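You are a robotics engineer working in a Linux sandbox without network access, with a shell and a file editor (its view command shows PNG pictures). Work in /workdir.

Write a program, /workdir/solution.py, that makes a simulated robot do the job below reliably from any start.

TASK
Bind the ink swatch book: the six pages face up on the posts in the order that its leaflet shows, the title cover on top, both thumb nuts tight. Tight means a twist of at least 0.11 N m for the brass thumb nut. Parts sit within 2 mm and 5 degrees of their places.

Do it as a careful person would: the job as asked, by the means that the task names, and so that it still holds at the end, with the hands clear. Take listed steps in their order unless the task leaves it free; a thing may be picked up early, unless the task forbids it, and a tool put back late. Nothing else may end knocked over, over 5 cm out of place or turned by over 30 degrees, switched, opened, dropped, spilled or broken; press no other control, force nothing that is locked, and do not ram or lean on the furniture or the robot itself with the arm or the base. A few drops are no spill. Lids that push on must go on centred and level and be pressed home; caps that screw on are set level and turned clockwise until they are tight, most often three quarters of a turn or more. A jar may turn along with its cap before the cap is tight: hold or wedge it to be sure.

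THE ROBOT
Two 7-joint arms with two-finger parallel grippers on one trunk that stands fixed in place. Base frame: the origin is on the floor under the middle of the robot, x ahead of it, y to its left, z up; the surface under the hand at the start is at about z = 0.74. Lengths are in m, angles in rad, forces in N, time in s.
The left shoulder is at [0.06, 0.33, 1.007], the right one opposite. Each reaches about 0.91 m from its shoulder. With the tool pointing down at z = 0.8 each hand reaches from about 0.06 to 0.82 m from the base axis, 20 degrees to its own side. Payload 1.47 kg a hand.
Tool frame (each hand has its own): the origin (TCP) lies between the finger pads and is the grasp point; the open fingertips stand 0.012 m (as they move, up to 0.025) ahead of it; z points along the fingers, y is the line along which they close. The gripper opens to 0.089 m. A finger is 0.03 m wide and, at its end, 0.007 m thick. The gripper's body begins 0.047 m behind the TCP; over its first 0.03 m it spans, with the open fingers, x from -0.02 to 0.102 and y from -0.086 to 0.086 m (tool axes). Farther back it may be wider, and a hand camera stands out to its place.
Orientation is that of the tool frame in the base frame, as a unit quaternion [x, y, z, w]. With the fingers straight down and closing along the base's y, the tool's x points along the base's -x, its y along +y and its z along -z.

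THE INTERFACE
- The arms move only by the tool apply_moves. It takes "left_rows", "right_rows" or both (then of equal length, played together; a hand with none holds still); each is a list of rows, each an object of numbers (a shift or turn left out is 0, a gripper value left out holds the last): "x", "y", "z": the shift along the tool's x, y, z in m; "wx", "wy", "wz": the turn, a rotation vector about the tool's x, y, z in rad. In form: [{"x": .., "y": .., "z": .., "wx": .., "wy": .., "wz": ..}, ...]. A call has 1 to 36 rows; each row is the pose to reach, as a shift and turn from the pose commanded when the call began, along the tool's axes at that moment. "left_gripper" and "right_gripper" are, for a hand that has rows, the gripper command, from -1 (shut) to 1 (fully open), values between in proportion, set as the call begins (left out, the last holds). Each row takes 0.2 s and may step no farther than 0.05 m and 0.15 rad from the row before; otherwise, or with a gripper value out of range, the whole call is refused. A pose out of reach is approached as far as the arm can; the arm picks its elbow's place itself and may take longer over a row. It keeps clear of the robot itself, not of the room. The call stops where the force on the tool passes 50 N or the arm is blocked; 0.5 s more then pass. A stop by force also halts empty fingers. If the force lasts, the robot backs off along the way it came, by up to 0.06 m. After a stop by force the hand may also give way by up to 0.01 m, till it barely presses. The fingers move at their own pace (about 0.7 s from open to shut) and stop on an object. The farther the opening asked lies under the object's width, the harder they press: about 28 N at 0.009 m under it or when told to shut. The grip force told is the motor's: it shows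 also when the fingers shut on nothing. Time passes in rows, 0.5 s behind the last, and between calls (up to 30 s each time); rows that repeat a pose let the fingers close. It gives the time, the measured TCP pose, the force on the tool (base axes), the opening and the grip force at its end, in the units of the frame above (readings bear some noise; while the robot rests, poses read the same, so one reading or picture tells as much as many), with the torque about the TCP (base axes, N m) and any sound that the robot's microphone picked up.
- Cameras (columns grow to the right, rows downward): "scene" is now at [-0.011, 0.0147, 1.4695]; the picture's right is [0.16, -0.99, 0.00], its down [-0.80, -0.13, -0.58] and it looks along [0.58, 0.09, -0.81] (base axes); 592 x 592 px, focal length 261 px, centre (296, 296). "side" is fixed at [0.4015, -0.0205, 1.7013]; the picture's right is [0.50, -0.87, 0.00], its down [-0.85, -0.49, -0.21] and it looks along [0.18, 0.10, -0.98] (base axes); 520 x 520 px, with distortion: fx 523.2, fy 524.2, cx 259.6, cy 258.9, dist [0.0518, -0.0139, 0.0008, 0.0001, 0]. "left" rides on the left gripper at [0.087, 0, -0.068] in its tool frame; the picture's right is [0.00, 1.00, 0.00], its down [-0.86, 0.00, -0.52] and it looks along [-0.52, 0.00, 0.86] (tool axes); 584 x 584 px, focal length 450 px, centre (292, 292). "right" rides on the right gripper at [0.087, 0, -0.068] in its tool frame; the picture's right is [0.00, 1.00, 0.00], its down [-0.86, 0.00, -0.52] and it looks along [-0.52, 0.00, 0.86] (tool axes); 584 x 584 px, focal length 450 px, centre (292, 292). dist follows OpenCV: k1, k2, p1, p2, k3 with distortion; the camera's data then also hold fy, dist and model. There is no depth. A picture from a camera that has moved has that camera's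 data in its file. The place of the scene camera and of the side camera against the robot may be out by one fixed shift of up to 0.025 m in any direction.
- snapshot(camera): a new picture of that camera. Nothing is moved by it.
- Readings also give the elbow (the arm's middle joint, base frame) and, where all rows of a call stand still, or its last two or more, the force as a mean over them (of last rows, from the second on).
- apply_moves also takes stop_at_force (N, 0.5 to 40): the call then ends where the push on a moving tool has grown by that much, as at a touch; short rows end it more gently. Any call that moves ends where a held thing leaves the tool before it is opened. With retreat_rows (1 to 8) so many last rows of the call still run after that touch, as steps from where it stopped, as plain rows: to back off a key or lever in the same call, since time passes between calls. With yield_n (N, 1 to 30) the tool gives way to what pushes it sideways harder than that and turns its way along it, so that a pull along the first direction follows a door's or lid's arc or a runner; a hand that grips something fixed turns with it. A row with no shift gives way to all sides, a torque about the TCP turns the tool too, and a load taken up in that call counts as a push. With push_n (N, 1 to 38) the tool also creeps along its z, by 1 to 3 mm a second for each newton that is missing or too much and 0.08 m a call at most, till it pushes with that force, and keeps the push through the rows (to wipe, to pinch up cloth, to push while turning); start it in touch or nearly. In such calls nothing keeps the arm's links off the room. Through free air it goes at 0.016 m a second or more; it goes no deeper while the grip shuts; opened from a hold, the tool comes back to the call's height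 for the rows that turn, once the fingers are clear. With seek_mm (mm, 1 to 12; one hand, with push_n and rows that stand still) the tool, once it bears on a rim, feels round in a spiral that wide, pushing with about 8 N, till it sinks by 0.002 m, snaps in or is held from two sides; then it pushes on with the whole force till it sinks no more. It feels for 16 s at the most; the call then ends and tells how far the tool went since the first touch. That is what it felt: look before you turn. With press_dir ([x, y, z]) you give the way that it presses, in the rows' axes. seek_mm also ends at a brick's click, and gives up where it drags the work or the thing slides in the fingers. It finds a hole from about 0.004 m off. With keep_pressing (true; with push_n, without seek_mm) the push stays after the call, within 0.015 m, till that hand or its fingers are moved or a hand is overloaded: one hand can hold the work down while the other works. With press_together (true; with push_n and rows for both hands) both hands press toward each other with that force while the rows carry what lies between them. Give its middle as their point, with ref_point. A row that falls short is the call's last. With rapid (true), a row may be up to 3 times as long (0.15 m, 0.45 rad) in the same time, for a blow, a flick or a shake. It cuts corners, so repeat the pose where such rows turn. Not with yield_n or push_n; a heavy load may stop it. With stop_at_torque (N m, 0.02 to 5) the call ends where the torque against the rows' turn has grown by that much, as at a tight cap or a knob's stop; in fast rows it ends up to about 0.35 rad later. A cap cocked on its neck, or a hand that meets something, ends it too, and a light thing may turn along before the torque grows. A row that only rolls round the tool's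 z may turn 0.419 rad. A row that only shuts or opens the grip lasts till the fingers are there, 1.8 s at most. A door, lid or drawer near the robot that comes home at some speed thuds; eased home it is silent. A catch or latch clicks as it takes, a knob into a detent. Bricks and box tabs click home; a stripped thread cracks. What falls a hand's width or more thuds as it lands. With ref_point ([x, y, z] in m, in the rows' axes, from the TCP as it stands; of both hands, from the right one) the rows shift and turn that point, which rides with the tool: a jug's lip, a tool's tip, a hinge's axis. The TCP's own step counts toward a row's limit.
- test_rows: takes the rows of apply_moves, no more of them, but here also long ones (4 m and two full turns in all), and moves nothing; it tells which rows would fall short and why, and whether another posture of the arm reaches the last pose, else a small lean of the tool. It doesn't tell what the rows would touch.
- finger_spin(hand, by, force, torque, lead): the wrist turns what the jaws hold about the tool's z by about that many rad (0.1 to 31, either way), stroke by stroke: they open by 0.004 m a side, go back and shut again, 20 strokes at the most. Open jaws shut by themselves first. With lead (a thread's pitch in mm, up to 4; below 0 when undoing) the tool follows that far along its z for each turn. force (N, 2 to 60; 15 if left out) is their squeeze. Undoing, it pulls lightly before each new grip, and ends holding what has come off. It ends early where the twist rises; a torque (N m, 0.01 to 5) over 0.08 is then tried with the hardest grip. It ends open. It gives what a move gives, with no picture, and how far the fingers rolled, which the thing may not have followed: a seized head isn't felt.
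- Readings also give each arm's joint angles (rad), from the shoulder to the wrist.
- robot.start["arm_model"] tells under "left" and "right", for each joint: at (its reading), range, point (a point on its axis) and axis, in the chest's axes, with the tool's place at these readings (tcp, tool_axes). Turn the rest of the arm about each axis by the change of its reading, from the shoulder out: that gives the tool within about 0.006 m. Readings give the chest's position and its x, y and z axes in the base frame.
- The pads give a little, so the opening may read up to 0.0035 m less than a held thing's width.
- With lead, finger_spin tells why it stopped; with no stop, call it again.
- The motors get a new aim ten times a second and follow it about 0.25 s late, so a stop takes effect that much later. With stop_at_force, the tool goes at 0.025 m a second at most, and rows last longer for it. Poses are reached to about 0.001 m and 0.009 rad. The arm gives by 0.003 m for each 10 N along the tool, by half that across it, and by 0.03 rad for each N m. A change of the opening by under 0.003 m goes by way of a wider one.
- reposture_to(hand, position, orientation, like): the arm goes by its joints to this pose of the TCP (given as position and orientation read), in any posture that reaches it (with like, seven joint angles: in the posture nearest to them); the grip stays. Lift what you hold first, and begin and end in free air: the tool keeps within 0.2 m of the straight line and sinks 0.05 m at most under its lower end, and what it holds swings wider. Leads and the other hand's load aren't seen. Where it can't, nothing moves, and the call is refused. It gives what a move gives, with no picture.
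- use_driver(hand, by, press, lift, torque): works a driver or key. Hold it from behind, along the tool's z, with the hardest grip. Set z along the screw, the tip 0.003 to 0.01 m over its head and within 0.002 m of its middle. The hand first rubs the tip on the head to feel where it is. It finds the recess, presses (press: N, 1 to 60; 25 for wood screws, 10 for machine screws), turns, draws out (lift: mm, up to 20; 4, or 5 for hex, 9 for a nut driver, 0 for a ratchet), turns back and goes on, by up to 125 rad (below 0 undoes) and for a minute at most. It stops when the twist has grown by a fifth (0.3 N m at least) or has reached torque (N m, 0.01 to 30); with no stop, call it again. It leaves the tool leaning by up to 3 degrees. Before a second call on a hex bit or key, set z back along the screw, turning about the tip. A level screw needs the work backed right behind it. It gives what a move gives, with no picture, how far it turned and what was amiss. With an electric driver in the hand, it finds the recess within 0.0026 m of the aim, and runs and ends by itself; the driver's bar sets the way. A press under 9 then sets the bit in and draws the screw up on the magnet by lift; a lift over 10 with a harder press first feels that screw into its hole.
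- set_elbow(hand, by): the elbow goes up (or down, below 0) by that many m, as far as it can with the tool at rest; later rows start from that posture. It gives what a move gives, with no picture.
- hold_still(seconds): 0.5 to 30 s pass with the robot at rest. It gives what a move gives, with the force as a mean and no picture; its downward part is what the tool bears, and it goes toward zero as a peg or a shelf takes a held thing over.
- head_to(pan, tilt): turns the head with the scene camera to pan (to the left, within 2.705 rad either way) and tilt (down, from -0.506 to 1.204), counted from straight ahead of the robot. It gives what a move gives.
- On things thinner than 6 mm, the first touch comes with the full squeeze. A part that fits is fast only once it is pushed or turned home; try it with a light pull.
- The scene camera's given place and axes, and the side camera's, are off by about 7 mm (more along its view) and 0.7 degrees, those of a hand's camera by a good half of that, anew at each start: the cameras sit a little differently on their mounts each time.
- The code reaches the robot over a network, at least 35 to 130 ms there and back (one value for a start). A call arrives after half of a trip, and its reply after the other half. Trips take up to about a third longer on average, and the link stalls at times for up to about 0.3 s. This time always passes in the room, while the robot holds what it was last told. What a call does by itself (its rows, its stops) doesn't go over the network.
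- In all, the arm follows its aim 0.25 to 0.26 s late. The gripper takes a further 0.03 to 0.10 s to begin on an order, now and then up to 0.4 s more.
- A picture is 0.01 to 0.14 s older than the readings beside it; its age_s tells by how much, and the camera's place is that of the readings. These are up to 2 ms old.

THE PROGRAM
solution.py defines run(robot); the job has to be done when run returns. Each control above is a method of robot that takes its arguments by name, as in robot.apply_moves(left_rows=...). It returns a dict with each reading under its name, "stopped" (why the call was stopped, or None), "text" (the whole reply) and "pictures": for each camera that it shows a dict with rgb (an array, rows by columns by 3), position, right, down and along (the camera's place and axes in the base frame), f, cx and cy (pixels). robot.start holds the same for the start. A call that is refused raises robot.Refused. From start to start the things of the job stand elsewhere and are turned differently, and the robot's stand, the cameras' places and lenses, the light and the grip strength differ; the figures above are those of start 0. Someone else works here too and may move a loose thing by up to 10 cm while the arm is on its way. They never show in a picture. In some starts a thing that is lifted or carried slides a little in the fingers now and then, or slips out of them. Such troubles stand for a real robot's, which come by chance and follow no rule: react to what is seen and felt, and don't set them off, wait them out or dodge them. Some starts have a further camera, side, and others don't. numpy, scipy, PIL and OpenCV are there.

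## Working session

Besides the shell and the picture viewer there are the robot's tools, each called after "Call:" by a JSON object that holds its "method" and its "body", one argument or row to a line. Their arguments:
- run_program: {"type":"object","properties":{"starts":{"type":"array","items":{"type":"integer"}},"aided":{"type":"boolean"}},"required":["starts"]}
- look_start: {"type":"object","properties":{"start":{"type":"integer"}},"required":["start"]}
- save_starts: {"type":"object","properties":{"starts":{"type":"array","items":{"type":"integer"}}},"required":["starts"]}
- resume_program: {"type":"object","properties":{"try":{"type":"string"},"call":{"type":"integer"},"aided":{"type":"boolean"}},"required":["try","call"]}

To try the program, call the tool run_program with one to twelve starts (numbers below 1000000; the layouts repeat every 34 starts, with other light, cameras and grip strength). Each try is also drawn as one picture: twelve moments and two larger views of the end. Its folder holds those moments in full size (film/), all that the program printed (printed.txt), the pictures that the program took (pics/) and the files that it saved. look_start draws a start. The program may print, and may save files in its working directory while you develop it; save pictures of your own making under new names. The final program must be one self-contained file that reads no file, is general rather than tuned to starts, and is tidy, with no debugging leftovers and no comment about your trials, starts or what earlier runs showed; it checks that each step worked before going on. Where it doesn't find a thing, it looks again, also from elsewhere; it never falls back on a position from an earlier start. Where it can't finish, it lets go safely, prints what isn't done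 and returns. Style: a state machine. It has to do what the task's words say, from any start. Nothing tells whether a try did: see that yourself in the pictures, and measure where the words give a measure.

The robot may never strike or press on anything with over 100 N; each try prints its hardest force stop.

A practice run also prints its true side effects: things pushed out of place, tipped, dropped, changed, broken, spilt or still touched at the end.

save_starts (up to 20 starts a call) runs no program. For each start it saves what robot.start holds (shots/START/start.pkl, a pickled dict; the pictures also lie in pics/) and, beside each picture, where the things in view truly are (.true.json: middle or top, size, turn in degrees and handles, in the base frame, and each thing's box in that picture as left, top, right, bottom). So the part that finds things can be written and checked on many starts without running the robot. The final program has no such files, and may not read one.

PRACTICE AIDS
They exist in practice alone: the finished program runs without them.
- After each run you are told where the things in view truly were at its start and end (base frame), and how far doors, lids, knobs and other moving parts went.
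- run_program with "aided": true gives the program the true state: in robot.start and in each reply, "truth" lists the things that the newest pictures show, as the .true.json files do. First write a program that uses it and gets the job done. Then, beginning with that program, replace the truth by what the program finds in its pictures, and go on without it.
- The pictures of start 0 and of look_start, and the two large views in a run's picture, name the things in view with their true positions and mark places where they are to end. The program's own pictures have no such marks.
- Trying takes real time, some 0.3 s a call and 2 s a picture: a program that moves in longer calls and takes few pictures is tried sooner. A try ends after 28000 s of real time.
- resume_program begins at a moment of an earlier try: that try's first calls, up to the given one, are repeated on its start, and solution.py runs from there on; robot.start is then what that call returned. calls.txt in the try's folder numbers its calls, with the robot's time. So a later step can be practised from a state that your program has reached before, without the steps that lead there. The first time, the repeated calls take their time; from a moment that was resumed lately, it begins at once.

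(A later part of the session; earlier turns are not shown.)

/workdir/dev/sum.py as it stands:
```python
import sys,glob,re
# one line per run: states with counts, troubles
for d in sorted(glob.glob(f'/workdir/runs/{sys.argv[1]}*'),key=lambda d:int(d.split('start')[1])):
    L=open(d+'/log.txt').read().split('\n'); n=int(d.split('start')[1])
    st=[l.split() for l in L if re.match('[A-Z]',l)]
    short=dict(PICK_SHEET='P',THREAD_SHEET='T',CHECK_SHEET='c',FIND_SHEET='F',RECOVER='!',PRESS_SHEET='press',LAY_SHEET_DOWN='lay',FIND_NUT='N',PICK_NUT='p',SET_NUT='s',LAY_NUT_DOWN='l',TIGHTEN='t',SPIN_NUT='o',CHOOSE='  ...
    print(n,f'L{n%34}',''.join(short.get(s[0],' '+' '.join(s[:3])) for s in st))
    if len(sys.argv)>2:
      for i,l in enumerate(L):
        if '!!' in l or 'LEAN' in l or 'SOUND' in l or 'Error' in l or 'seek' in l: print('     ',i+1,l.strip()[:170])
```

Call:
{"method": "run_program", "body": {
  "starts": [7,41,75,35,37,39,48,51,60,64,63,57],
  "aided": true
}}

```text
start 7: the program ran to its end; ended at 711 s after 393 calls; force stops 0; side effects: none; picture: runs/015_start7/film.png
truly, at the start (base frame, m): black swatch page middle [0.69, -0.18, 0.761], turned 3.0 degrees; purple swatch page middle [0.69, 0.135, 0.761], turned -2.0 degrees; blue swatch page middle [0.69, -0.265, 0.761], turned 178.0 degrees; teal swatch page middle [0.69, 0.305, 0.761], turned 1.0 degrees; green swatch page middle [0.69, 0.22, 0.761], turned -178.0 degrees; red swatch page middle [0.69, -0.095, 0.761], turned -3.0 degrees; title cover middle [0.81, 0.1, 0.761], turned -93.0 degrees; brass thumb nut middle [0.555, 0.084, 0.745], turned 69.0 degrees; brass thumb nut middle [0.602, -0.287, 0.748], turned -101.0 degrees; post cover middle [0.7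, 0.02, 0.767], turned -90.0 degrees; grey project board middle [0.735, 0.02, 0.75], turned -90.0 degrees
truly, at the end (base frame, m): black swatch page middle [0.7, 0.02, 0.756], turned -89.0 degrees; purple swatch page middle [0.7, 0.019, 0.759], turned -89.0 degrees; blue swatch page middle [0.7, 0.019, 0.761], turned -89.0 degrees; teal swatch page middle [0.7, 0.019, 0.764], turned -89.0 degrees; green swatch page middle [0.7, 0.02, 0.766], turned -90.0 degrees; red swatch page middle [0.7, 0.02, 0.768], turned -89.0 degrees; title cover middle [0.7, 0.02, 0.771], turned -89.0 degrees; brass thumb nut middle [0.717, 0.052, 0.778], turned 36.0 degrees; brass thumb nut middle [0.602, -0.287, 0.748], turned -102.0 degrees; address label middle [0.675, 0.71, 0.815], turned -90.0 degrees; label feeder middle [0.716, 0.71, 0.777], turned -90.0 degrees
Not done: TIGHTEN was tried too often (last: the arm does not get to its place)

start 41: the program ran to its end; ended at 688 s after 388 calls; force stops 0; side effects: none; picture: runs/015_start41/film.png
truly, at the start (base frame, m): black swatch page middle [0.69, -0.18, 0.761], turned 3.0 degrees; purple swatch page middle [0.69, 0.135, 0.761], turned -2.0 degrees; blue swatch page middle [0.69, -0.265, 0.761], turned 178.0 degrees; teal swatch page middle [0.69, 0.305, 0.761], turned 1.0 degrees; green swatch page middle [0.69, 0.22, 0.761], turned -178.0 degrees; red swatch page middle [0.69, -0.095, 0.761], turned -3.0 degrees; title cover middle [0.81, 0.1, 0.761], turned -93.0 degrees; brass thumb nut middle [0.555, 0.084, 0.745], turned 69.0 degrees; brass thumb nut middle [0.602, -0.287, 0.748], turned -101.0 degrees; address label middle [0.675, 0.71, 0.815], turned -90.0 degrees
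truly, at the end (base frame, m): black swatch page middle [0.701, 0.02, 0.756], turned -89.0 degrees; purple swatch page middle [0.7, 0.02, 0.759], turned -90.0 degrees; blue swatch page middle [0.7, 0.02, 0.761], turned -90.0 degrees; teal swatch page middle [0.7, 0.019, 0.764], turned -90.0 degrees; green swatch page middle [0.7, 0.021, 0.766], turned -90.0 degrees; red swatch page middle [0.7, 0.02, 0.768], turned -90.0 degrees; title cover middle [0.7, 0.019, 0.771], turned -90.0 degrees; brass thumb nut middle [0.717, 0.052, 0.778], turned 44.0 degrees; brass thumb nut middle [0.601, -0.287, 0.748], turned -102.0 degrees; address label middle [0.675, 0.71, 0.815], turned -90.0 degrees; label feeder middle [0.716, 0.71, 0.777], turned -90.0 degrees
Not done: TIGHTEN was tried too often (last: the arm does not get to its place)

start 75: the program ran to its end; ended at 726 s after 398 calls; force stops 0; side effects: none; picture: runs/015_start75/film.png
truly, at the start (base frame, m): black swatch page middle [0.69, -0.18, 0.761], turned 3.0 degrees; purple swatch page middle [0.69, 0.135, 0.761], turned -2.0 degrees; blue swatch page middle [0.69, -0.265, 0.761], turned 178.0 degrees; teal swatch page middle [0.69, 0.305, 0.761], turned 1.0 degrees; green swatch page middle [0.69, 0.22, 0.761], turned -178.0 degrees; red swatch page middle [0.69, -0.095, 0.761], turned -3.0 degrees; title cover middle [0.81, 0.1, 0.761], turned -93.0 degrees; brass thumb nut middle [0.555, 0.084, 0.745], turned 69.0 degrees; brass thumb nut middle [0.602, -0.287, 0.748], turned -101.0 degrees; address label middle [0.675, 0.71, 0.815], turned -90.0 degrees
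truly, at the end (base frame, m): black swatch page middle [0.7, 0.019, 0.756], turned -90.0 degrees; purple swatch page middle [0.7, 0.02, 0.759], turned -90.0 degrees; blue swatch page middle [0.7, 0.019, 0.761], turned -90.0 degrees; teal swatch page middle [0.7, 0.019, 0.764], turned -90.0 degrees; green swatch page middle [0.7, 0.02, 0.766], turned -89.0 degrees; red swatch page middle [0.7, 0.02, 0.768], turned -89.0 degrees; title cover middle [0.7, 0.019, 0.771], turned -90.0 degrees; brass thumb nut middle [0.717, 0.052, 0.778], turned 44.0 degrees; brass thumb nut middle [0.602, -0.287, 0.748], turned -102.0 degrees; address label middle [0.675, 0.71, 0.815], turned -90.0 degrees; label feeder middle [0.716, 0.71, 0.777], turned -90.0 degrees
Not done: TIGHTEN was tried too often (last: the arm does not get to its place)

start 35: the program ran to its end; ended at 685 s after 408 calls; force stops 0; side effects: none; picture: runs/015_start35/film.png
truly, at the start (base frame, m): black swatch page middle [0.59, -0.18, 0.761], turned 3.0 degrees; purple swatch page middle [0.59, 0.135, 0.761], turned -2.0 degrees; blue swatch page middle [0.59, -0.265, 0.761], turned 178.0 degrees; teal swatch page middle [0.59, 0.305, 0.761], turned 1.0 degrees; green swatch page middle [0.59, 0.22, 0.761], turned -178.0 degrees; red swatch page middle [0.59, -0.095, 0.761], turned -3.0 degrees; title cover middle [0.71, 0.1, 0.761], turned -93.0 degrees; brass thumb nut middle [0.729, 0.254, 0.757], turned -156.0 degrees; brass thumb nut middle [0.668, -0.267, 0.757], turned 31.0 degrees; address label middle [0.575, 0.71, 0.815], turned -90.0 degrees; label feeder middle [0.616, 0.71, 0.777], turned -90.0 degrees; post cover middle [0.6, 0.02, 0.767], turned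 -90.0 degrees
truly, at the end (base frame, m): black swatch page middle [0.6, 0.019, 0.756], turned -90.0 degrees; purple swatch page middle [0.601, 0.02, 0.759], turned -90.0 degrees; blue swatch page middle [0.601, 0.02, 0.761], turned -90.0 degrees; teal swatch page middle [0.601, 0.02, 0.764], turned -90.0 degrees; green swatch page middle [0.601, 0.02, 0.766], turned -90.0 degrees; red swatch page middle [0.601, 0.019, 0.768], turned -89.0 degrees; title cover middle [0.601, 0.02, 0.771], turned -89.0 degrees; brass thumb nut middle [0.617, 0.052, 0.778], turned 155.0 degrees; brass thumb nut middle [0.668, -0.267, 0.757], turned 31.0 degrees; address label middle [0.575, 0.71, 0.815], turned -90.0 degrees; label feeder middle [0.616, 0.71, 0.777], turned -90.0 degrees; post cover middle [0.6, 0.02, 0.767], turned -90.0 degrees; grey project board middle [0.635, 0.02, 0.75], turned -90.0 degrees
Not done: TIGHTEN was tried too often

start 37: the program ran to its end; ended at 293 s after 215 calls; force stops 0; side effects: swatch nut0 is still touched; picture: runs/015_start37/film.png
truly, at the start (base frame, m): black swatch page middle [0.59, -0.23, 0.761], turned 3.0 degrees; purple swatch page middle [0.59, 0.085, 0.761], turned -2.0 degrees; blue swatch page middle [0.59, -0.315, 0.761], turned 178.0 degrees; teal swatch page middle [0.59, 0.255, 0.761], turned 1.0 degrees; green swatch page middle [0.59, 0.17, 0.761], turned -178.0 degrees; red swatch page middle [0.59, -0.145, 0.761], turned -3.0 degrees; title cover middle [0.71, 0.05, 0.761], turned -93.0 degrees; brass thumb nut middle [0.501, 0.009, 0.748], turned -67.0 degrees; brass thumb nut middle [0.692, -0.265, 0.757], turned 79.0 degrees; post cover middle [0.6, -0.03, 0.767],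 turned -90.0 degrees; grey project board middle [0.635, -0.03, 0.75], turned -90.0 degrees
truly, at the end (base frame, m): black swatch page middle [0.6, -0.031, 0.756], turned -90.0 degrees; purple swatch page middle [0.599, -0.03, 0.759], turned -90.0 degrees; blue swatch page middle [0.6, -0.03, 0.761], turned -90.0 degrees; teal swatch page middle [0.6, -0.031, 0.763], turned -89.0 degrees; green swatch page middle [0.6, -0.03, 0.766], turned -90.0 degrees; red swatch page middle [0.6, -0.03, 0.768], turned -90.0 degrees; title cover middle [0.6, -0.031, 0.771], turned -90.0 degrees; brass thumb nut middle [0.501, 0.01, 0.779], turned -64.0 degrees; brass thumb nut middle [0.692, -0.265, 0.757], turned 79.0 degrees; post cover middle [0.6, -0.03, 0.767], turned -90.0 degrees; grey project board middle [0.635, -0.03, 0.75], turned -90.0 degrees; swatch book leaflet middle [0.914, -0.031, 0.873], turned -86.0 degrees
CRASH       ~~~~~~~~^^^^^^^^^^^^^^^^^^
  File "solution.py", line 98, in downward
    return turn(UP * yaw) @ np.diag([-1.0, 1.0, -1.0]) @ turn([0, -pitch, 0]) @ turn([roll, 0, 0])
                                                                  ^^^^^^
TypeError: bad operand type for unary -: 'NoneType'

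start 39: the program ran to its end; ended at 944 s after 499 calls; force stops 0; side effects: none; picture: runs/015_start39/film.png
truly, at the start (base frame, m): black swatch page middle [0.59, -0.28, 0.761], turned 3.0 degrees; purple swatch page middle [0.59, 0.035, 0.761], turned -2.0 degrees; blue swatch page middle [0.59, -0.365, 0.761], turned 178.0 degrees; teal swatch page middle [0.59, 0.205, 0.761], turned 1.0 degrees; green swatch page middle [0.59, 0.12, 0.761], turned -178.0 degrees; red swatch page middle [0.59, -0.195, 0.761], turned -3.0 degrees; title cover middle [0.71, 0.0, 0.761], turned -93.0 degrees; brass thumb nut middle [0.673, -0.156, 0.757], turned -14.0 degrees; brass thumb nut middle [0.752, -0.168, 0.757], turned -152.0 degrees; post cover middle [0.6, -0.08, 0.767], turned -90.0 degrees; grey project board middle [0.635, -0.08, 0.75], turned -90.0 degrees
truly, at the end (base frame, m): black swatch page middle [0.601, -0.079, 0.756], turned -91.0 degrees; purple swatch page middle [0.601, -0.079, 0.759], turned -90.0 degrees; blue swatch page middle [0.6, -0.079, 0.761], turned -90.0 degrees; teal swatch page middle [0.6, -0.08, 0.764], turned -90.0 degrees; green swatch page middle [0.556, -0.075, 0.766], turned -172.0 degrees; red swatch page middle [0.601, -0.08, 0.769], turned -90.0 degrees; title cover middle [0.601, -0.079, 0.772], turned -90.0 degrees; brass thumb nut middle [0.673, -0.156, 0.757], turned -13.0 degrees; brass thumb nut middle [0.618, -0.048, 0.777], turned 163.0 degrees; address label middle [0.575, 0.61, 0.815], turned -90.0 degrees; label feeder middle [0.616, 0.61, 0.777], turned -90.0 degrees; post cover middle [0.601, -0.08, 0.767], turned -90.0 degrees; grey project board middle [0.635, -0.08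, 0.75], turned -90.0 degrees
Not done: TIGHTEN was tried too often (last: stopped in row 2 (right hand): the held thing left the tool; the commanded pose is now the measured one)

start 48: the program ran to its end; ended at 772 s after 458 calls; force stops 0; side effects: none; picture: runs/015_start48/film.png
truly, at the start (base frame, m): black swatch page middle [0.54, -0.13, 0.761], turned 3.0 degrees; purple swatch page middle [0.54, 0.185, 0.761], turned -2.0 degrees; blue swatch page middle [0.54, -0.215, 0.761], turned 178.0 degrees; teal swatch page middle [0.54, 0.355, 0.761], turned 1.0 degrees; green swatch page middle [0.54, 0.27, 0.761], turned -178.0 degrees; red swatch page middle [0.54, -0.045, 0.761], turned -3.0 degrees; title cover middle [0.66, 0.15, 0.761], turned -93.0 degrees; brass thumb nut middle [0.722, 0.199, 0.745], turned -15.0 degrees; brass thumb nut middle [0.718, -0.022, 0.749], turned 115.0 degrees; post cover middle [0.55, 0.07, 0.767], turned -90.0 degrees; grey project board middle [0.585, 0.07, 0.75], turned -90.0 degrees
truly, at the end (base frame, m): black swatch page middle [0.55, 0.07, 0.756], turned -90.0 degrees; purple swatch page middle [0.551, 0.07, 0.759], turned -89.0 degrees; blue swatch page middle [0.55, 0.07, 0.761], turned -90.0 degrees; teal swatch page middle [0.55, 0.07, 0.764], turned -90.0 degrees; green swatch page middle [0.551, 0.069, 0.766], turned -90.0 degrees; red swatch page middle [0.551, 0.07, 0.768], turned -89.0 degrees; title cover middle [0.551, 0.07, 0.771], turned -90.0 degrees; brass thumb nut middle [0.731, 0.291, 0.745], turned -3.0 degrees; brass thumb nut middle [0.568, 0.102, 0.778], turned 4.0 degrees; address label middle [0.526, 0.76, 0.815], turned -90.0 degrees; label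 feeder middle [0.566, 0.76, 0.777], turned -90.0 degrees; post cover middle [0.551, 0.07, 0.767], turned -90.0 degrees; swatch book leaflet middle [0.866, 0.17, 0.873], turned -87.0 degrees; grey project board middle [0.585, 0.07, 0.75], turned -90.0 degrees
Not done: TIGHTEN was tried too often

start 51: the program ran to its end; ended at 710 s after 419 calls; force stops 0; side effects: none; picture: runs/015_start51/film.png
truly, at the start (base frame, m): black swatch page middle [0.54, -0.08, 0.761], turned 3.0 degrees; purple swatch page middle [0.54, 0.235, 0.761], turned -2.0 degrees; blue swatch page middle [0.54, -0.165, 0.761], turned 178.0 degrees; teal swatch page middle [0.54, 0.405, 0.761], turned 1.0 degrees; green swatch page middle [0.54, 0.32, 0.761], turned -178.0 degrees; red swatch page middle [0.54, 0.005, 0.761], turned -3.0 degrees; title cover middle [0.66, 0.2, 0.761], turned -93.0 degrees; brass thumb nut middle [0.489, 0.159, 0.757], turned -70.0 degrees; brass thumb nut middle [0.446, 0.047, 0.745], turned 13.0 degrees; post cover middle [0.55, 0.12, 0.767], turned -90.0 degrees; grey project board middle [0.585, 0.12, 0.75], turned -90.0 degrees
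truly, at the end (base frame, m): black swatch page middle [0.55, 0.12, 0.756], turned -89.0 degrees; purple swatch page middle [0.55, 0.119, 0.759], turned -89.0 degrees; blue swatch page middle [0.55, 0.12, 0.761], turned -89.0 degrees; teal swatch page middle [0.55, 0.12, 0.764], turned -89.0 degrees; green swatch page middle [0.55, 0.12, 0.766], turned -89.0 degrees; red swatch page middle [0.55, 0.12, 0.768], turned -89.0 degrees; title cover middle [0.55, 0.12, 0.771], turned -89.0 degrees; brass thumb nut middle [0.567, 0.152, 0.778], turned -101.0 degrees; brass thumb nut middle [0.446, 0.047, 0.745], turned 13.0 degrees; address label middle [0.525, 0.81, 0.815], turned -90.0 degrees; label feeder middle [0.566, 0.81, 0.777], turned -90.0 degrees; post cover middle [0.55, 0.12, 0.767], turned -90.0 degrees; grey project board middle [0.585, 0.12, 0.75], turned -90.0 degrees
Not done: TIGHTEN was tried too often

start 60: the program ran to its end; ended at 708 s after 402 calls; force stops 0; side effects: none; picture: runs/015_start60/film.png
truly, at the start (base frame, m): black swatch page middle [0.54, -0.23, 0.761], turned 3.0 degrees; purple swatch page middle [0.54, 0.085, 0.761], turned -2.0 degrees; blue swatch page middle [0.54, -0.315, 0.761], turned 178.0 degrees; teal swatch page middle [0.54, 0.255, 0.761], turned 1.0 degrees; green swatch page middle [0.54, 0.17, 0.761], turned -178.0 degrees; red swatch page middle [0.54, -0.145, 0.761], turned -3.0 degrees; title cover middle [0.66, 0.05, 0.761], turned -93.0 degrees; brass thumb nut middle [0.665, -0.22, 0.757], turned -95.0 degrees; brass thumb nut middle [0.438, -0.376, 0.745], turned -84.0 degrees; post cover middle [0.55, -0.03, 0.767], turned -90.0 degrees; grey project board middle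 [0.585, -0.03, 0.75], turned -90.0 degrees
truly, at the end (base frame, m): black swatch page middle [0.551, -0.03, 0.756], turned -90.0 degrees; purple swatch page middle [0.551, -0.031, 0.759], turned -90.0 degrees; blue swatch page middle [0.55, -0.031, 0.761], turned -90.0 degrees; teal swatch page middle [0.551, -0.03, 0.764], turned -90.0 degrees; green swatch page middle [0.551, -0.031, 0.766], turned -90.0 degrees; red swatch page middle [0.551, -0.031, 0.768], turned -90.0 degrees; title cover middle [0.551, -0.031, 0.771], turned -90.0 degrees; brass thumb nut middle [0.568, 0.002, 0.778], turned -123.0 degrees; brass thumb nut middle [0.438, -0.376, 0.745], turned -84.0 degrees; address label middle [0.525, 0.66, 0.815], turned -90.0 degrees; label feeder middle [0.566, 0.66, 0.777], turned -90.0 degrees; post cover middle [0.551, -0.03, 0.767], turned -90.0 degrees; grey project board middle [0.585, -0.03, 0.75], turned -90.0 degrees
Not done: TIGHTEN was tried too often

start 64: the program ran to its end; ended at 714 s after 412 calls; force stops 0; side effects: none; picture: runs/015_start64/film.png
truly, at the start (base frame, m): black swatch page middle [0.59, -0.13, 0.761], turned 3.0 degrees; purple swatch page middle [0.59, 0.185, 0.761], turned -2.0 degrees; blue swatch page middle [0.59, -0.215, 0.761], turned 178.0 degrees; teal swatch page middle [0.59, 0.355, 0.761], turned 1.0 degrees; green swatch page middle [0.59, 0.27, 0.761], turned -178.0 degrees; red swatch page middle [0.59, -0.045, 0.761], turned -3.0 degrees; title cover middle [0.71, 0.15, 0.761], turned -93.0 degrees; brass thumb nut middle [0.741, 0.02, 0.757], turned 168.0 degrees; brass thumb nut middle [0.772, 0.139, 0.745], turned -35.0 degrees; post cover middle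 [0.6, 0.07, 0.767], turned -90.0 degrees; grey project board middle [0.635, 0.07, 0.75], turned -90.0 degrees
truly, at the end (base frame, m): black swatch page middle [0.6, 0.069, 0.756], turned -90.0 degrees; purple swatch page middle [0.6, 0.069, 0.759], turned -90.0 degrees; blue swatch page middle [0.6, 0.069, 0.761], turned -90.0 degrees; teal swatch page middle [0.6, 0.069, 0.764], turned -91.0 degrees; green swatch page middle [0.6, 0.069, 0.766], turned -90.0 degrees; red swatch page middle [0.6, 0.069, 0.768], turned -90.0 degrees; title cover middle [0.6, 0.069, 0.771], turned -90.0 degrees; brass thumb nut middle [0.617, 0.102, 0.778], turned 110.0 degrees; brass thumb nut middle [0.772, 0.139, 0.745], turned -35.0 degrees; address label middle [0.575, 0.76, 0.815], turned -90.0 degrees; label feeder middle [0.616, 0.76, 0.777], turned -90.0 degrees; post cover middle [0.6, 0.07, 0.767], turned -90.0 degrees; grey project board middle [0.635, 0.07, 0.75], turned -90.0 degrees
Not done: TIGHTEN was tried too often (last: stopped in row 14 (left hand): the held thing left the tool; the commanded pose is now the measured one)

start 63: the program ran to its end; ended at 744 s after 405 calls; force stops 0; side effects: none; picture: runs/015_start63/film.png
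truly, at the start (base frame, m): black swatch page middle [0.69, -0.13, 0.761], turned 3.0 degrees; purple swatch page middle [0.69, 0.185, 0.761], turned -2.0 degrees; blue swatch page middle [0.69, -0.215, 0.761], turned 178.0 degrees; teal swatch page middle [0.69, 0.355, 0.761], turned 1.0 degrees; green swatch page middle [0.69, 0.27, 0.761], turned -178.0 degrees; red swatch page middle [0.69, -0.045, 0.761], turned -3.0 degrees; title cover middle [0.81, 0.15, 0.761], turned -93.0 degrees; brass thumb nut middle [0.78, -0.165, 0.757], turned -40.0 degrees; brass thumb nut middle [0.618, -0.227, 0.757], turned -90.0 degrees; post cover middle [0.7, 0.07, 0.767], turned -90.0 degrees; grey project board middle [0.735, 0.07, 0.75], turned -90.0 degrees
truly, at the end (base frame, m): black swatch page middle [0.701, 0.07, 0.756], turned -90.0 degrees; purple swatch page middle [0.7, 0.07, 0.759], turned -89.0 degrees; blue swatch page middle [0.7, 0.07, 0.761], turned -89.0 degrees; teal swatch page middle [0.7, 0.069, 0.764], turned -89.0 degrees; green swatch page middle [0.7, 0.07, 0.766], turned -90.0 degrees; red swatch page middle [0.701, 0.07, 0.768], turned -90.0 degrees; title cover middle [0.7, 0.07, 0.771], turned -89.0 degrees; brass thumb nut middle [0.717, 0.102, 0.778], turned -101.0 degrees; brass thumb nut middle [0.618, -0.227, 0.757], turned -90.0 degrees; address label middle [0.675, 0.76, 0.815], turned -90.0 degrees; label feeder middle [0.716, 0.76, 0.777], turned -90.0 degrees
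Not done: TIGHTEN was tried too often (last: the arm does not get to its place)

start 57: the program ran to its end; ended at 695 s after 397 calls; force stops 0; side effects: none; picture: runs/015_start57/film.png
truly, at the start (base frame, m): black swatch page middle [0.64, -0.13, 0.761], turned 3.0 degrees; purple swatch page middle [0.64, 0.185, 0.761], turned -2.0 degrees; blue swatch page middle [0.64, -0.215, 0.761], turned 178.0 degrees; teal swatch page middle [0.64, 0.355, 0.761], turned 1.0 degrees; green swatch page middle [0.64, 0.27, 0.761], turned -178.0 degrees; red swatch page middle [0.64, -0.045, 0.761], turned -3.0 degrees; title cover middle [0.76, 0.15, 0.761], turned -93.0 degrees; brass thumb nut middle [0.537, -0.196, 0.745], turned 147.0 degrees; brass thumb nut middle [0.515, -0.073, 0.745], turned -74.0 degrees; post cover middle [0.65, 0.07, 0.767], turned -90.0 degrees; grey project board middle [0.685, 0.07, 0.75], turned -90.0 degrees
truly, at the end (base frame, m): black swatch page middle [0.65, 0.07, 0.756], turned -90.0 degrees; purple swatch page middle [0.65, 0.07, 0.759], turned -90.0 degrees; blue swatch page middle [0.651, 0.069, 0.761], turned -91.0 degrees; teal swatch page middle [0.65, 0.07, 0.764], turned -91.0 degrees; green swatch page middle [0.65, 0.07, 0.766], turned -91.0 degrees; red swatch page middle [0.65, 0.07, 0.768], turned -91.0 degrees; title cover middle [0.65, 0.07, 0.771], turned -91.0 degrees; brass thumb nut middle [0.537, -0.196, 0.745], turned 147.0 degrees; brass thumb nut middle [0.668, 0.102, 0.778], turned -106.0 degrees; address label middle [0.625, 0.76, 0.815], turned -90.0 degrees; label feeder middle [0.666, 0.76, 0.777], turned -90.0 degrees; post cover middle [0.65, 0.07, 0.767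], turned -90.0 degrees
Not done: TIGHTEN was tried too often (last: the title sheet can't be grasped where it lies)
```

```bash
cd /workdir; python3 dev/sum.py 015; grep -h TOUCH runs/015_*/log.txt | cut -c7-80 | paste - - ; f(){ cut -c1-230 | sed 's/el\[[^]]*\]//' ; }; awk '/^TIGHTEN/{n++} n>=1&&n<3' runs/015_start35/log.txt | f
```

```text
7 L7 S R C! C! PTc PTc PTc PTc PTTc PTc PTc Npsooottttttttttttttt END t711 real1065
35 L1 S R C C PTc PTc PTc PTc PTc PTTc PTc Npsooottttttttttttttt END t685 real1017
37 L3 S R C C PTc PTc PTTc PTTc PTc PTc PTTTc Npsl Traceback (most recent TypeError: bad operand END t293 real392
39 L5 S R C! C PTc PTTc PTc PTc PT!FPT!FPF!F!Fc PTTT!Fc PTTc Npsooottttttttttttttt END t944 real1251
41 L7 S R C! C! PTc PTc PTc PTc PTc PTc PTc Npsooottttttttttttttt END t688 real1046
48 L14 S R C C PTc PTc PTc PTc PTc PTc PTTTTTc NpNplNpsooottttttttttttttt END t772 real1115
51 L17 S R C C PTTc PTTTc PTc PTTTc PTc PTc PTc Npsoottttttttttttttt END t710 real1052
57 L23 S R C C! PTc PTc PTc PTTc PTc PTc PFPTc Npsooottttttttttttttt END t695 real997
60 L26 S R C C PTc PTTc PTc PTc PTc PTc PTc Npsooottttttttttttttt END t708 real1004
63 L29 S R C C! PTc PTc PTc PTc PTc PTc PFPTTc Npsooottttttttttttttt END t744 real1114
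64 L30 S R C C PTc PTc PTTTc PT!FPTc PTc PTc PTc Npsooottttttttttttttt END t714 real1199
75 L7 S R C C! PTc PTc PTcpressc PTc PTc PTc PTc Npsooottttttttttttttt END t726 real1044
TOUCH left finger-minus-camera -0.9 -0.8 board 753.4 fe [0. 0. 0.] spot [6	TOUCH right finger-minus-camera -0.3 -0.1 board 753.4 fe [0.8 0.7 2. ] spo
TOUCH left finger-minus-camera -0.5 -0.6 board 752.7 fe [0. 0. 0.] spot [6	TOUCH right finger-minus-camera 0.1 0.2 board 752.7 fe [-0.8  0.1  1.6] sp
TOUCH right finger-minus-camera 10.6 10.4 board 752.9 fe [-0.1 -1.2  1.6] 	TOUCH left finger-minus-camera -0.6 -0.7 board 753.0 fe [0. 0. 0.] spot [6
TOUCH right finger-minus-camera 0.1 0.0 board 753.0 fe [-0.7 -0.2  1.8] sp	TOUCH left finger-minus-camera -1.0 -0.6 board 753.0 fe [0. 0. 0.] spot [6
TOUCH right finger-minus-camera -1.9 -2.2 board 753.0 fe [ 0.1  0.2 -0.3] 	TOUCH left finger-minus-camera 5.6 5.7 board 752.8 fe [0. 0. 0.] spot [724
TOUCH left finger-minus-camera -0.2 -0.3 board 752.4 fe [0. 0. 0.] spot [6	TOUCH right finger-minus-camera -0.5 -0.6 board 752.4 fe [0.5 0.3 0.6] spo
TOUCH left finger-minus-camera -1.4 -1.0 board 753.7 fe [0. 0. 0.] spot [7	TOUCH left finger-minus-camera -0.8 -0.4 board 753.1 fe [0. 0. 0.] spot [6
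TOUCH right finger-minus-camera -0.3 -0.3 board 753.1 fe [-0.4 -1.1  1.5] 	TOUCH left finger-minus-camera -0.2 -0.2 board 752.7 fe [0. 0. 0.] spot [7
TIGHTEN 0 t447 c225 real640
    c226 t449 apply_ l n7 [617.3  51.5 821.4] y154 p0 r0 o30.7 g0 F[ 0.5  0.  -0.8]  q[0.4 0.7 0.1 0.1] gripper=-0.33 
    c227 LOOK v80 l [617.6  51.6 821.6] y153 p0 r0
      best_nut 0.1s: [618.3  51.8 781.6] tilt0.2 az-14 s0.97/1.00 T[617.  53. 778.] yaw162.0 tilt0 T[ 668. -267.  757.] yaw31.0 tilt0
    c228 t452 apply_ l n10 [618.6  51.3 801.7] y153 p-0 r-0 o30.7 g0 F[ 0.7 -0.7 -0.2]  q[0.4 0.7 0.1 0.1] t_force=4 
    c229 t454 apply_ l n9 [618.8  52.2 802.1] y-146 p0 r-0 o30.7 g0 F[ 0.   0.  -0.1]  q[ 0.5  0.7 -0.1  1. ]  
    c230 t455 apply_ l n1 [618.9  52.7 802.1] y-146 p0 r-0 o19.5 g28 F[-0.2  1.3  0.4]  q[ 0.5  0.7 -0.1  1. ] gripper=-0.82 
    c231 t456 apply_ l n17 [618.4  52.3 801.8] y-149 p-0 r0 o19.5 g28 F[-1.2  0.6  0.4]  q[ 0.5  0.7 -0.1  1. ] _torque=0.16 push_n=3 ess_dir=[0. 0. 1.] STOP stopped in row 2 (left hand): the torque grew by th
      >> left joints allow a turn about the tool's z of: [4.538, -2.443] | stopped in row 2 (left hand): the torque grew by the amount asked; the commanded pose is now the measured one [0.06, 0.0, -0.11]
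    c232 t457 hold_s l n0 [618.5  52.3 801.8] y-149 p-0 r0 o19.5 g28 F[-1.   0.8  0.2]  q[ 0.5  0.7 -0.1  1. ] seconds=0.5 
      >>  [0.04, 0.03, -0.07]
    c233 t458 hold_s l n0 [618.6  52.3 801.8] y-149 p-0 r0 o19.5 g28 F[-1.2  0.  -1.1]  q[ 0.5  0.7 -0.1  1. ] seconds=0.5 
      >>  [-0.02, 0.01, -0.04]
    c234 t459 hold_s l n0 [618.6  52.3 801.8] y-149 p-0 r0 o19.5 g28 F[-0.7  0.4  1.6]  q[ 0.5  0.7 -0.1  1. ] seconds=0.5 
      >>  [0.0, 0.0, 0.0]
    c235 t460 hold_s l n0 [618.6  52.3 801.8] y-149 p-0 r0 o19.5 g27 F[ 0.2 -0.7  0.5]  q[ 0.5  0.7 -0.1  1. ] seconds=0.5 
      >>  [0.03, 0.01, -0.05]
    c236 t461 hold_s l n0 [618.6  52.3 801.8] y-149 p-0 r0 o19.5 g28 F[-0.9  0.5  0. ]  q[ 0.5  0.7 -0.1  1. ] seconds=0.5 
      >>  [-0.05, -0.01, -0.04]
    c237 t462 apply_ l n1 [618.7  52.3 801.9] y-149 p-0 r0 o30.1 g0 F[0.5 0.1 0.6]  q[ 0.5  0.7 -0.1  1. ] gripper=-0.33 
    c238 t463 apply_ l n2 [619.6  51.5 822.3] y-149 p-0 r0 o30.1 g0 F[-0.3  0.1 -0.1]  q[ 0.5  0.7 -0.1  1. ]  
TIGHTEN 0 t463 c238 real666
    c239 t466 apply_ l n11 [616.6  52.7 822.3] y154 p0 r0 o30.1 g0 F[-1.  -0.1  0.3]  q[0.4 0.7 0.1 0.1] gripper=-0.33 
    c240 LOOK v81 l [616.6  52.5 822.1] y154 p0 r0
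      best_nut 0.1s: [618.   51.2 780.7] tilt0.2 az-62 s0.92/1.00 T[617.  52. 778.] yaw157.0 tilt0 T[ 668. -267.  757.] yaw31.0 tilt0
    c241 t469 apply_ l n10 [618.8  51.4 800.4] y153 p0 r0 o30.1 g0 F[-0.2  0.  -0.5]  q[0.4 0.7 0.1 0.1] t_force=4 
    c242 t471 apply_ l n9 [618.1  51.  801.8] y-146 p-0 r-0 o30.1 g0 F[-0.7  0.7 -0.3]  q[ 0.5  0.7 -0.1  1. ]  
    c243 t472 apply_ l n1 [618.3  51.7 801.6] y-146 p-0 r-0 o19.8 g28 F[-0.8  1.6 -0.1]  q[ 0.5  0.7 -0.1  1. ] gripper=-0.82 
    c244 t473 apply_ l n17 [617.9  51.8 801.4] y-148 p-0 r0 o19.8 g28 F[-1.4  0.8  0.1]  q[ 0.5  0.7 -0.1  1. ] _torque=0.16 push_n=3 ess_dir=[-0.  0.  1.] STOP stopped in row 2 (left hand): the torque grew by
      >> left joints allow a turn about the tool's z of: [4.538, -2.443] | stopped in row 2 (left hand): the torque grew by the amount asked; the commanded pose is now the measured one [-0.03, 0.02, -0.07]
    c245 t474 hold_s l n0 [618.   51.8 801.4] y-148 p-0 r0 o19.8 g28 F[-0.8  1.3 -0.7]  q[ 0.5  0.7 -0.1  1. ] seconds=0.5 
      >>  [-0.03, 0.03, -0.04]
    c246 t475 hold_s l n0 [618.1  51.8 801.4] y-148 p-0 r0 o19.8 g28 F[-1.1  0.6 -0.2]  q[ 0.5  0.7 -0.1  1. ] seconds=0.5 
      >>  [0.02, 0.03, -0.04]
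    c247 t476 hold_s l n0 [618.1  51.8 801.4] y-148 p-0 r0 o19.8 g28 F[-0.8  0.4  0. ]  q[ 0.5  0.7 -0.1  1. ] seconds=0.5 
      >>  [0.02, -0.01, -0.02]
    c248 t477 hold_s l n0 [618.1  51.8 801.4] y-148 p-0 r0 o19.8 g28 F[-0.4  0.3 -0.1]  q[ 0.5  0.7 -0.1  1. ] seconds=0.5 
      >>  [-0.02, 0.02, -0.04]
    c249 t478 hold_s l n0 [618.1  51.8 801.4] y-148 p-0 r0 o19.8 g28 F[-0.6  0.3  0.4]  q[ 0.5  0.7 -0.1  1. ] seconds=0.5 
      >>  [0.0, -0.03, -0.03]
    c250 t479 apply_ l n1 [618.2  51.7 801.5] y-148 p-0 r0 o29.8 g0 F[0.  0.2 0.6]  q[ 0.5  0.7 -0.1  1. ] gripper=-0.33 
    c251 t480 apply_ l n2 [618.2  51.  821.2] y-148 p-0 r0 o29.8 g0 F[ 0.1 -0.4 -0.2]  q[ 0.5  0.7 -0.1  1. ]  
```

```bash
cd /workdir; f(){ cut -c1-190 | sed 's/el\[.*q\[[^]]*\]//; s/apply_ //; s/  */ /g' ; }; grep -h '!!' runs/015_*/log.txt | sed 's/.*!! //' | cut -c1-70 | sort | uniq -c; grep -h -B3 -E "TOUCH.*camera (10|5)\." runs/015_*/log.txt | f; grep -h -E "SOUND|LEAN" runs/015_*/log.txt | sort | uniq -c; awk '/^PICK_SHEET green/{p=1} /^PICK_SHEET red/{p=0} p' runs/015_start39/log.txt | grep -v -E "LOOK|see_held" | f
```

```text
      1 stopped in row 12 (left hand): the held thing left the tool; the comma
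      1 stopped in row 14 (left hand): the held thing left the tool; the comma
      1 stopped in row 2 (right hand): the held thing left the tool; the comma
      1 stopped in row 8 (left hand): the held thing left the tool; the comman
      8 the arm does not get to its place
      2 the green sheet is not to be seen
 c44 t86 r n1 [ 674.8 -169.9 789.3] y-166 p-0 r-0 o0.0 g22 F[-0.2 -0.7 -1.5] gripper=-1.0 
 c45 t87 r n13 [ 675.5 -169.6 787.9] y-165 p0 r0 o0.0 g21 F[-0.1 0.2 2. ] t_force=2 STOP stopped in row 2 (right hand): the force on the
 c46 LOOK v18 r [ 675.2 -169.7 787.7] y-165 p-0 r0
 TOUCH right finger-minus-camera 10.6 10.4 board 752.9 fe [-0.1 -1.2 1.6] spot [ 674.5 -170.3 752.9]
--
 c23 t48 l n1 [723.5 161.1 790.8] y166 p-0 r-0 o0.0 g23 F[ 0.5 -0.6 0.8] gripper=-1.0 
 c24 t49 l n14 [724.2 160.8 782.8] y166 p-0 r-0 o0.0 g23 F[-0.3 -0.3 -0.1] t_force=2 STOP stopped in row 4 (left hand): the force on th
 c25 LOOK v11 l [724. 161.2 783. ] y166 p-0 r-0
 TOUCH left finger-minus-camera 5.6 5.7 board 752.8 fe [0. 0. 0.] spot [724.6 161. 752.8]
PICK_SHEET green t176 c117 real226
 plan_sheet_grasp 0.0s: left [589.7 119.6 777.9] y-178 p-0 r0 open64 touchFalse then [599.4 -80.3 789.5] y-90 p0 r-0
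 c118 t180 l n14 [590.7 119.4 812.9] y-178 p0 r-0 o63.5 g0 F[ 0.4 -1. -0.3] gripper=0.44 
 refit_sheet 0.1s: green [588.9 119.9 764. ] yaw-177.9 tilt1.0 s0.92/1.00 T[590. 120. 761.] yaw-178.0 tilt0
 plan_sheet_grasp 0.0s: left [588.9 119.9 777.9] y-178 p-0 r0 open64 touchFalse then [599.4 -80.3 789.5] y-90 p0 r-0
 c120 t181 l n2 [589.2 120.2 795.7] y-178 p-0 r-0 o63.5 g0 F[ 0.4 -0.4 -0.4] 
 c121 t183 l n10 [589. 119.9 777.5] y-178 p-0 r0 o63.5 g0 F[-0.3 0.6 0.3] t_force=4 
 c122 t184 l n1 [589.1 119.9 777.7] y-178 p-0 r0 o52.0 g26 F[ 0.6 -0.3 -0.2] gripper=-0.1 
 c123 t185 l n2 [588.9 119.9 808.7] y-178 p-0 r0 o52.0 g26 F[ 0.3 -0.2 -1.2] 
 refit_sheet 0.0s: green [589.6 120. 795.2] yaw-177.8 tilt0.3 s0.96/0.81 T[590. 120. 792.] yaw-178.0 tilt0
THREAD_SHEET green t185 c124 real235
 c125 t188 l n15 [595.8 -37.4 817.7] y-110 p0 r0 o39.6 g0 F[-0.8 -0.7 0.6] STOP stopped in row 12 (left hand): the held thing left th
RECOVER green t188 c125 real238 !! stopped in row 12 (left hand): the held thing left the tool; the commanded pose is now the measured one
 c126 t189 l n3 [597.6 -34.5 858.2] y-110 p0 r0 o39.6 g0 F[-0.7 -0.1 0.4] 
FIND_SHEET green t189 c126 real239
 c127 t192 l n11 [574.3 -37.3 937.3] y-180 p-25 r-0 o88.9 g0 F[ 0.9 -0.3 0. ] gripper=1.0 
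 find_sheets 1.3s: teal [599.3 -80.6 767.3] yaw-90.0 tilt0.4 s0.84; green [597.4 -22.8 768.3] yaw-118.3 tilt4.6 s0.97; red [ 589.5 -196.3 764.5] yaw-3.3 tilt2.1 s0.95; title [710.2 -0
PICK_SHEET green t192 c128 real245
 plan_sheet_grasp 0.2s: left [604.1 -8.6 785.1] y62 p-24 r-3 open64 touchFalse then [599.4 -65.7 798.7] y90 p-20 r0
 c129 t198 l n18 [603.6 -7.6 821.4] y62 p-24 r-2 o64.1 g0 F[-0.1 0.5 -0.5] gripper=0.44 
 refit_sheet 0.0s: green [598.1 -22.5 768.2] yaw-118.2 tilt4.3 s0.98/1.00 T[598. -22. 765.] yaw-118.0 tilt4
 plan_sheet_grasp 0.0s: left [605. -8.4 785.3] y62 p-24 r-2 open64 touchFalse then [599.5 -65.8 798.6] y90 p-20 r0
 c131 t199 l n2 [604. -9. 802.9] y62 p-24 r-2 o64.1 g0 F[ 0.3 0.5 -0.3] 
 c132 t202 l n10 [605.4 -8.2 785.2] y62 p-24 r-2 o64.1 g0 F[-0.3 -0.3 0.3] t_force=4 
 c133 t203 l n1 [605.5 -8.2 785.2] y62 p-24 r-2 o51.8 g27 F[ 0. -0.7 0.6] gripper=-0.1 
 c134 t204 l n2 [605.5 -7.7 815.3] y62 p-24 r-2 o51.8 g27 F[0.2 0.3 0.1] 
 refit_sheet 0.0s: green [598.8 -22.5 798.6] yaw-119.3 tilt4.2 s0.96/0.84 T[599. -22. 795.] yaw-119.0 tilt4
THREAD_SHEET green t204 c135 real259
 c136 t206 l n8 [598.6 -65. 815.1] y91 p-20 r0 o39.9 g0 F[ 0.7 0.8 -0.2] STOP stopped in row 8 (left hand): the held thing left the 
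RECOVER green t206 c136 real263 !! stopped in row 8 (left hand): the held thing left the tool; the commanded pose is now the measured one
 c137 t208 l n3 [599.1 -64.3 855.3] y91 p-20 r0 o39.9 g0 F[-0.1 0.6 0.1] 
FIND_SHEET green t208 c137 real264
 c138 t211 l n14 [577.7 -81.3 937.8] y180 p-25 r0 o88.4 g0 F[-1.3 -0.6 -0.2] gripper=1.0 
 find_sheets 2.2s: red [ 589.6 -195.9 764.4] yaw-3.1 tilt0.7 s1.00; green [596.9 -75. 778.2] yaw-90.6 tilt22.9 s0.99; title [710.6 0.2 762.1] yaw-92.8 tilt0.9 s0.98
PICK_SHEET green t211 c139 real270
 plan_sheet_grasp 25.9s: left [597.4 -28.8 789.5] y89 p-10 r-0 open60 touchFalse then None
 c140 t239 l n14 [597.2 -27.9 825.1] y90 p-10 r0 o59.5 g0 F[0. 0.6 0.6] gripper=0.35 
 refit_sheet 0.1s: green [597.7 -74.8 778.5] yaw-90.5 tilt21.7 s0.98/1.00 T[598. -74. 776.] yaw-91.0 tilt22
 plan_sheet_grasp 0.7s: left [598.1 -28.7 789.5] y89 p-10 r0 open60 touchFalse then None
 c142 t240 l n2 [597.7 -28.2 806.3] y90 p-10 r0 o59.5 g0 F[ 0. -0.4 0. ] 
 c143 t243 l n10 [598.2 -29.2 789.6] y89 p-10 r0 o59.5 g0 F[-0.2 0. -1. ] t_force=4 
 c144 t244 l n1 [599.7 -29. 790.8] y89 p-10 r0 o36.8 g1 F[ 2.3 -1.3 1.5] gripper=-0.18 
 c145 t245 l n1 [598.1 -29.7 789.8] y89 p-10 r0 o59.9 g0 F[-0.4 0.8 0.3] gripper=0.36 
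 c146 t246 l n2 [598.3 -29.3 826.3] y89 p-10 r-0 o59.9 g0 F[-1.3 0.9 0.1] 
FIND_SHEET green t246 c146 real322
 c147 t250 l n14 [575.7 -75. 947.3] y180 p-25 r0 o88.7 g0 F[-0.7 -0.4 -0.5] gripper=1.0 
 find_sheets 1.7s: red [ 589.5 -196. 764.4] yaw-3.2 tilt1.2 s0.99; title [710.4 0. 761.9] yaw-92.7 tilt1.1 s0.98
 c149 t254 l n14 [598.9 -47.6 899.2] y90 p-25 r0 o88.7 g0 F[-0.4 0.4 -0.3] gripper=1.0 
 find_sheets 1.0s: red [ 590. -195.7 764.4] yaw-3.0 tilt1.9 s0.95
 c151 t261 l n22 [568.6 -95.8 894.8] y-110 p-24 r7 o88.7 g0 F[0.2 1. 0.2] gripper=1.0 
 c152 t262 l n3 [566.9 -99.8 895.3] y-97 p-25 r14 o88.7 g0 F[-0.1 -0.1 0.1] 
 find_sheets 2.5s: red [ 589.3 -196.4 764.2] yaw-2.7 tilt1.8 s0.87; title [709.8 -0.6 764.8] yaw-92.8 tilt0.4 s0.80
 c154 t267 l n13 [ 645.2 1.3 1106.5] y180 p-18 r-0 o88.7 g0 F[ 0.9 0.3 -0.4] gripper=1.0 
 find_sheets 2.1s: red [ 589.4 -197.8 762.3] yaw-3.4 tilt1.3 s1.00; black [599. -82. 767.1] yaw-89.7 tilt1.8 s0.67; title [710.1 -1.2 764.2] yaw-93.0 tilt3.2 s1.00
 c156 t272 l n10 [558.9 303.6 970.1] y-180 p0 r-0 o88.7 g0 F[ 0.7 0.1 -0.4] 
 c157 t274 r n9 [ 643.9 -200.3 1106. ] y180 p-18 r-0 o88.9 g0 F[-0.4 -0.4 0. ] gripper=1.0 
 find_sheets 2.2s: red [ 589.1 -195.4 764.9] yaw-2.9 tilt0.4 s1.00; teal [597. -80.9 764.3] yaw-90.1 tilt1.4 s0.74; title [708.9 0.8 763. ] yaw-93.0 tilt0.6 s0.99
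 c159 t279 r n9 [ 560.1 -455.4 970.1] y180 p0 r-0 o88.9 g0 F[ 0.5 -0.3 -0.4] 
 c160 t281 l n10 [ 608.6 0.5 1093.5] y180 p-8 r-0 o88.7 g0 F[-0.3 0.3 -0.1] gripper=1.0 
 find_sheets 2.6s: red [ 590.1 -197.5 763.6] yaw-3.2 tilt1.3 s1.00; title [710.4 -1.2 764.3] yaw-92.9 tilt3.5 s1.00
 c162 t285 l n7 [ 645.7 200.4 1105.8] y-180 p-18 r-0 o88.7 g0 F[-1. -0.4 -0.7] gripper=1.0 
 find_sheets 1.7s: title [710.2 -2.2 763.9] yaw-92.9 tilt0.7 s1.00
 c164 t289 l n6 [559.7 304.2 970.6] y180 p-0 r-0 o88.7 g0 F[-1.8 -0.1 0.3] 
 c165 t291 r n7 [ 607.9 -301.9 1091.7] y-180 p-8 r0 o88.9 g0 F[ 0. 0.3 -0.6] gripper=1.0 
 find_sheets 1.4s: red [ 589.2 -195.1 763.8] yaw-2.9 tilt0.3 s1.00
 c167 t294 r n5 [ 669.4 -300.9 1105.2] y-180 p-33 r-0 o88.9 g0 F[0.3 0.1 0.9] gripper=1.0 
 find_sheets 1.4s: red [ 588.4 -195.7 763.6] yaw-2.9 tilt0.3 s1.00
 c169 t297 r n7 [ 558.9 -453.9 970. ] y180 p0 r-0 o88.9 g0 F[ 0.3 0.4 -0.4] 
 c170 t299 l n5 [ 608.3 300.9 1092. ] y-180 p-8 r0 o88.7 g0 F[ 0.4 0. -0.6] gripper=1.0 
 find_sheets 1.1s: 
 c172 t302 l n5 [ 668.9 298.6 1105.2] y180 p-33 r-0 o88.7 g0 F[-1. 0.9 0.7] gripper=1.0 
 find_sheets 1.9s: 
RECOVER green t302 c173 real390 !! the green sheet is not to be seen
FIND_SHEET green t302 c173 real390
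 c174 t306 l n12 [577.9 -79.2 925.8] y-180 p-25 r0 o88.7 g0 F[-0.6 0.2 -0.9] gripper=1.0 
 find_sheets 1.6s: red [ 589.6 -195.9 764.2] yaw-3.1 tilt0.9 s0.99; title [710.6 0.3 762.3] yaw-92.8 tilt0.9 s0.98
 c176 t311 l n14 [599.9 -54.2 877.3] y90 p-25 r0 o88.7 g0 F[ 0. 0.7 -0.3] gripper=1.0 
 find_sheets 0.7s: red [ 589.8 -195.5 764.6] yaw-3.0 tilt2.2 s0.95
 c178 t315 l n14 [560.9 302.9 972.2] y180 p-0 r-0 o88.7 g0 F[-0.2 0.9 -0.1] 
 c179 t319 r n14 [ 599. -108. 875.8] y-90 p-25 r-0 o88.9 g0 F[ 0.5 -0.3 0.1] gripper=1.0 
 find_sheets 1.4s: red [ 589.5 -196.2 765.1] yaw-2.9 tilt1.8 s0.87; title [710.2 -0.2 763.5] yaw-92.2 tilt1.2 s0.80
 c181 t323 r n14 [ 558.9 -455. 971.2] y180 p-0 r0 o88.9 g0 F[0.4 0.1 0.6] 
 c182 t326 l n10 [ 645.6 0.8 1104.5] y-180 p-17 r-0 o88.7 g0 F[-0.4 0.3 -0.1] gripper=1.0 
 find_sheets 1.6s: red [ 589.4 -197.7 762.1] yaw-3.3 tilt1.2 s1.00; black [599.2 -81.7 767.8] yaw-89.7 tilt1.8 s0.68; title [710. -1.1 764.1] yaw-93.0 tilt2.2 s1.00
 c184 t330 l n10 [560.1 305.5 969.8] y-180 p-0 r0 o88.7 g0 F[-0.2 -0.6 0.7] 
 c185 t333 r n9 [ 645.8 -200.3 1105.3] y-180 p-18 r0 o88.9 g0 F[0.4 0.4 1.5] gripper=1.0 
 find_sheets 1.7s: red [ 589.5 -195.7 765. ] yaw-2.9 tilt0.6 s1.00; title [709.2 0.4 763. ] yaw-93.0 tilt0.6 s0.99
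 c187 t337 r n9 [ 558.1 -456.5 969.1] y180 p0 r-0 o88.9 g0 F[ 0.5 -0.8 0.9] 
 c188 t340 l n10 [ 609. -0.8 1091.9] y180 p-8 r-0 o88.7 g0 F[-0.4 1.1 0.4] gripper=1.0 
 find_sheets 1.6s: red [ 590.1 -197.3 763.6] yaw-3.2 tilt1.2 s1.00; title [710.3 -1. 764.1] yaw-93.0 tilt2.9 s0.99
 c190 t343 l n7 [ 644.5 199.7 1107.8] y-180 p-18 r0 o88.7 g0 F[-0.1 0.3 0.6] gripper=1.0 
 find_sheets 1.3s: title [710.1 -2.5 763.7] yaw-92.9 tilt0.6 s1.00
 c192 t346 l n6 [560.4 305.1 970. ] y-180 p-0 r-0 o88.7 g0 F[ 0.4 -0.4 -0.3] 
 c193 t348 r n7 [ 608.2 -299.1 1093.1] y180 p-8 r0 o88.9 g0 F[ 1.7 -0.7 -0.4] gripper=1.0 
 find_sheets 0.9s: red [ 589.2 -195.4 763.3] yaw-2.9 tilt0.3 s1.00
 c195 t351 r n5 [ 669.2 -300.1 1104.5] y180 p-33 r-0 o88.9 g0 F[-0.1 0.5 0.7] gripper=1.0 
 find_sheets 1.1s: red [ 588.6 -195.4 763.8] yaw-2.9 tilt0.2 s1.00
 c197 t354 r n7 [ 559.3 -456.3 971.1] y-180 p0 r-0 o88.9 g0 F[-0.2 -1.1 -0.4] 
 c198 t356 l n5 [ 609. 298.8 1093.9] y180 p-8 r-0 o88.7 g0 F[-0.1 -0.2 -0.1] gripper=1.0 
 find_sheets 0.8s: 
 c200 t358 l n5 [ 668.1 302.1 1103.3] y180 p-33 r0 o88.7 g0 F[-0.8 -0.9 0.2] gripper=1.0 
 find_sheets 1.0s: 
RECOVER green t358 c201 real451 !! the green sheet is not to be seen
FIND_SHEET green t358 c201 real451
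 c202 t363 l n12 [578.8 -81.2 925. ] y-180 p-25 r-0 o88.7 g0 F[-1.1 -0.2 0.4] gripper=1.0 
 find_sheets 1.2s: red [ 589.6 -195.8 764.1] yaw-3.1 tilt0.9 s0.99; black [598.7 -81.5 766.3] yaw-90.1 tilt1.5 s0.67; title [710.6 0.4 761.9] yaw-92.8 tilt1.0 s0.98
 c204 t367 l n14 [599. -53.4 876.4] y90 p-25 r0 o88.7 g0 F[ 0.8 -0.2 0.8] gripper=1.0 
 c205 t369 set_el l n0 [599.7 -53. 876.9] y90 p-25 r0 o88.7 g0 F[-0.1 -0.8 -0.1] by=0.03 
 find_sheets 0.8s: red [598.8 -81.3 766.1] yaw-90.0 tilt0.7 s0.65
 c207 t373 l n14 [560.4 304.5 970.2] y-180 p0 r-0 o88.7 g0 F[-0.5 0.1 0.2] 
 c208 t376 r n14 [ 599.5 -105.2 875.2] y-90 p-25 r0 o88.9 g0 F[0.2 0.2 0. ] gripper=1.0 
 find_sheets 1.3s: red [ 589.7 -196.2 765. ] yaw-3.0 tilt1.8 s0.87; title [710. -0.2 764.1] yaw-92.5 tilt0.6 s0.78
 c210 t381 r n14 [ 558.6 -456.8 970.4] y180 p0 r0 o88.9 g0 F[0. 0.1 0. ] 
 c211 t384 l n10 [ 646.9 0.1 1106.8] y-180 p-18 r0 o88.7 g0 F[ 0.1 -0.3 1.2] gripper=1.0 
 find_sheets 1.6s: red [ 589.5 -197.7 762.3] yaw-3.3 tilt1.2 s1.00; green [599.1 -82.1 766.8] yaw-89.9 tilt0.7 s0.67; title [710.1 -1.1 764.3] yaw-93.0 tilt3.1 s1.00
CHECK_SHEET green t384 c212 real476
 c213 t389 l n13 [596.3 -65.8 843.8] y90 p-10 r0 o88.7 g0 F[-0.3 0. -0.1] gripper=1.0 
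 refit_sheet 0.2s: green [598.8 -81.2 766.4] yaw-89.9 tilt0.5 s0.71/1.00 T[571. -75. 768.] yaw-177.0 tilt162
CHOOSE green t389 c214 real481
```

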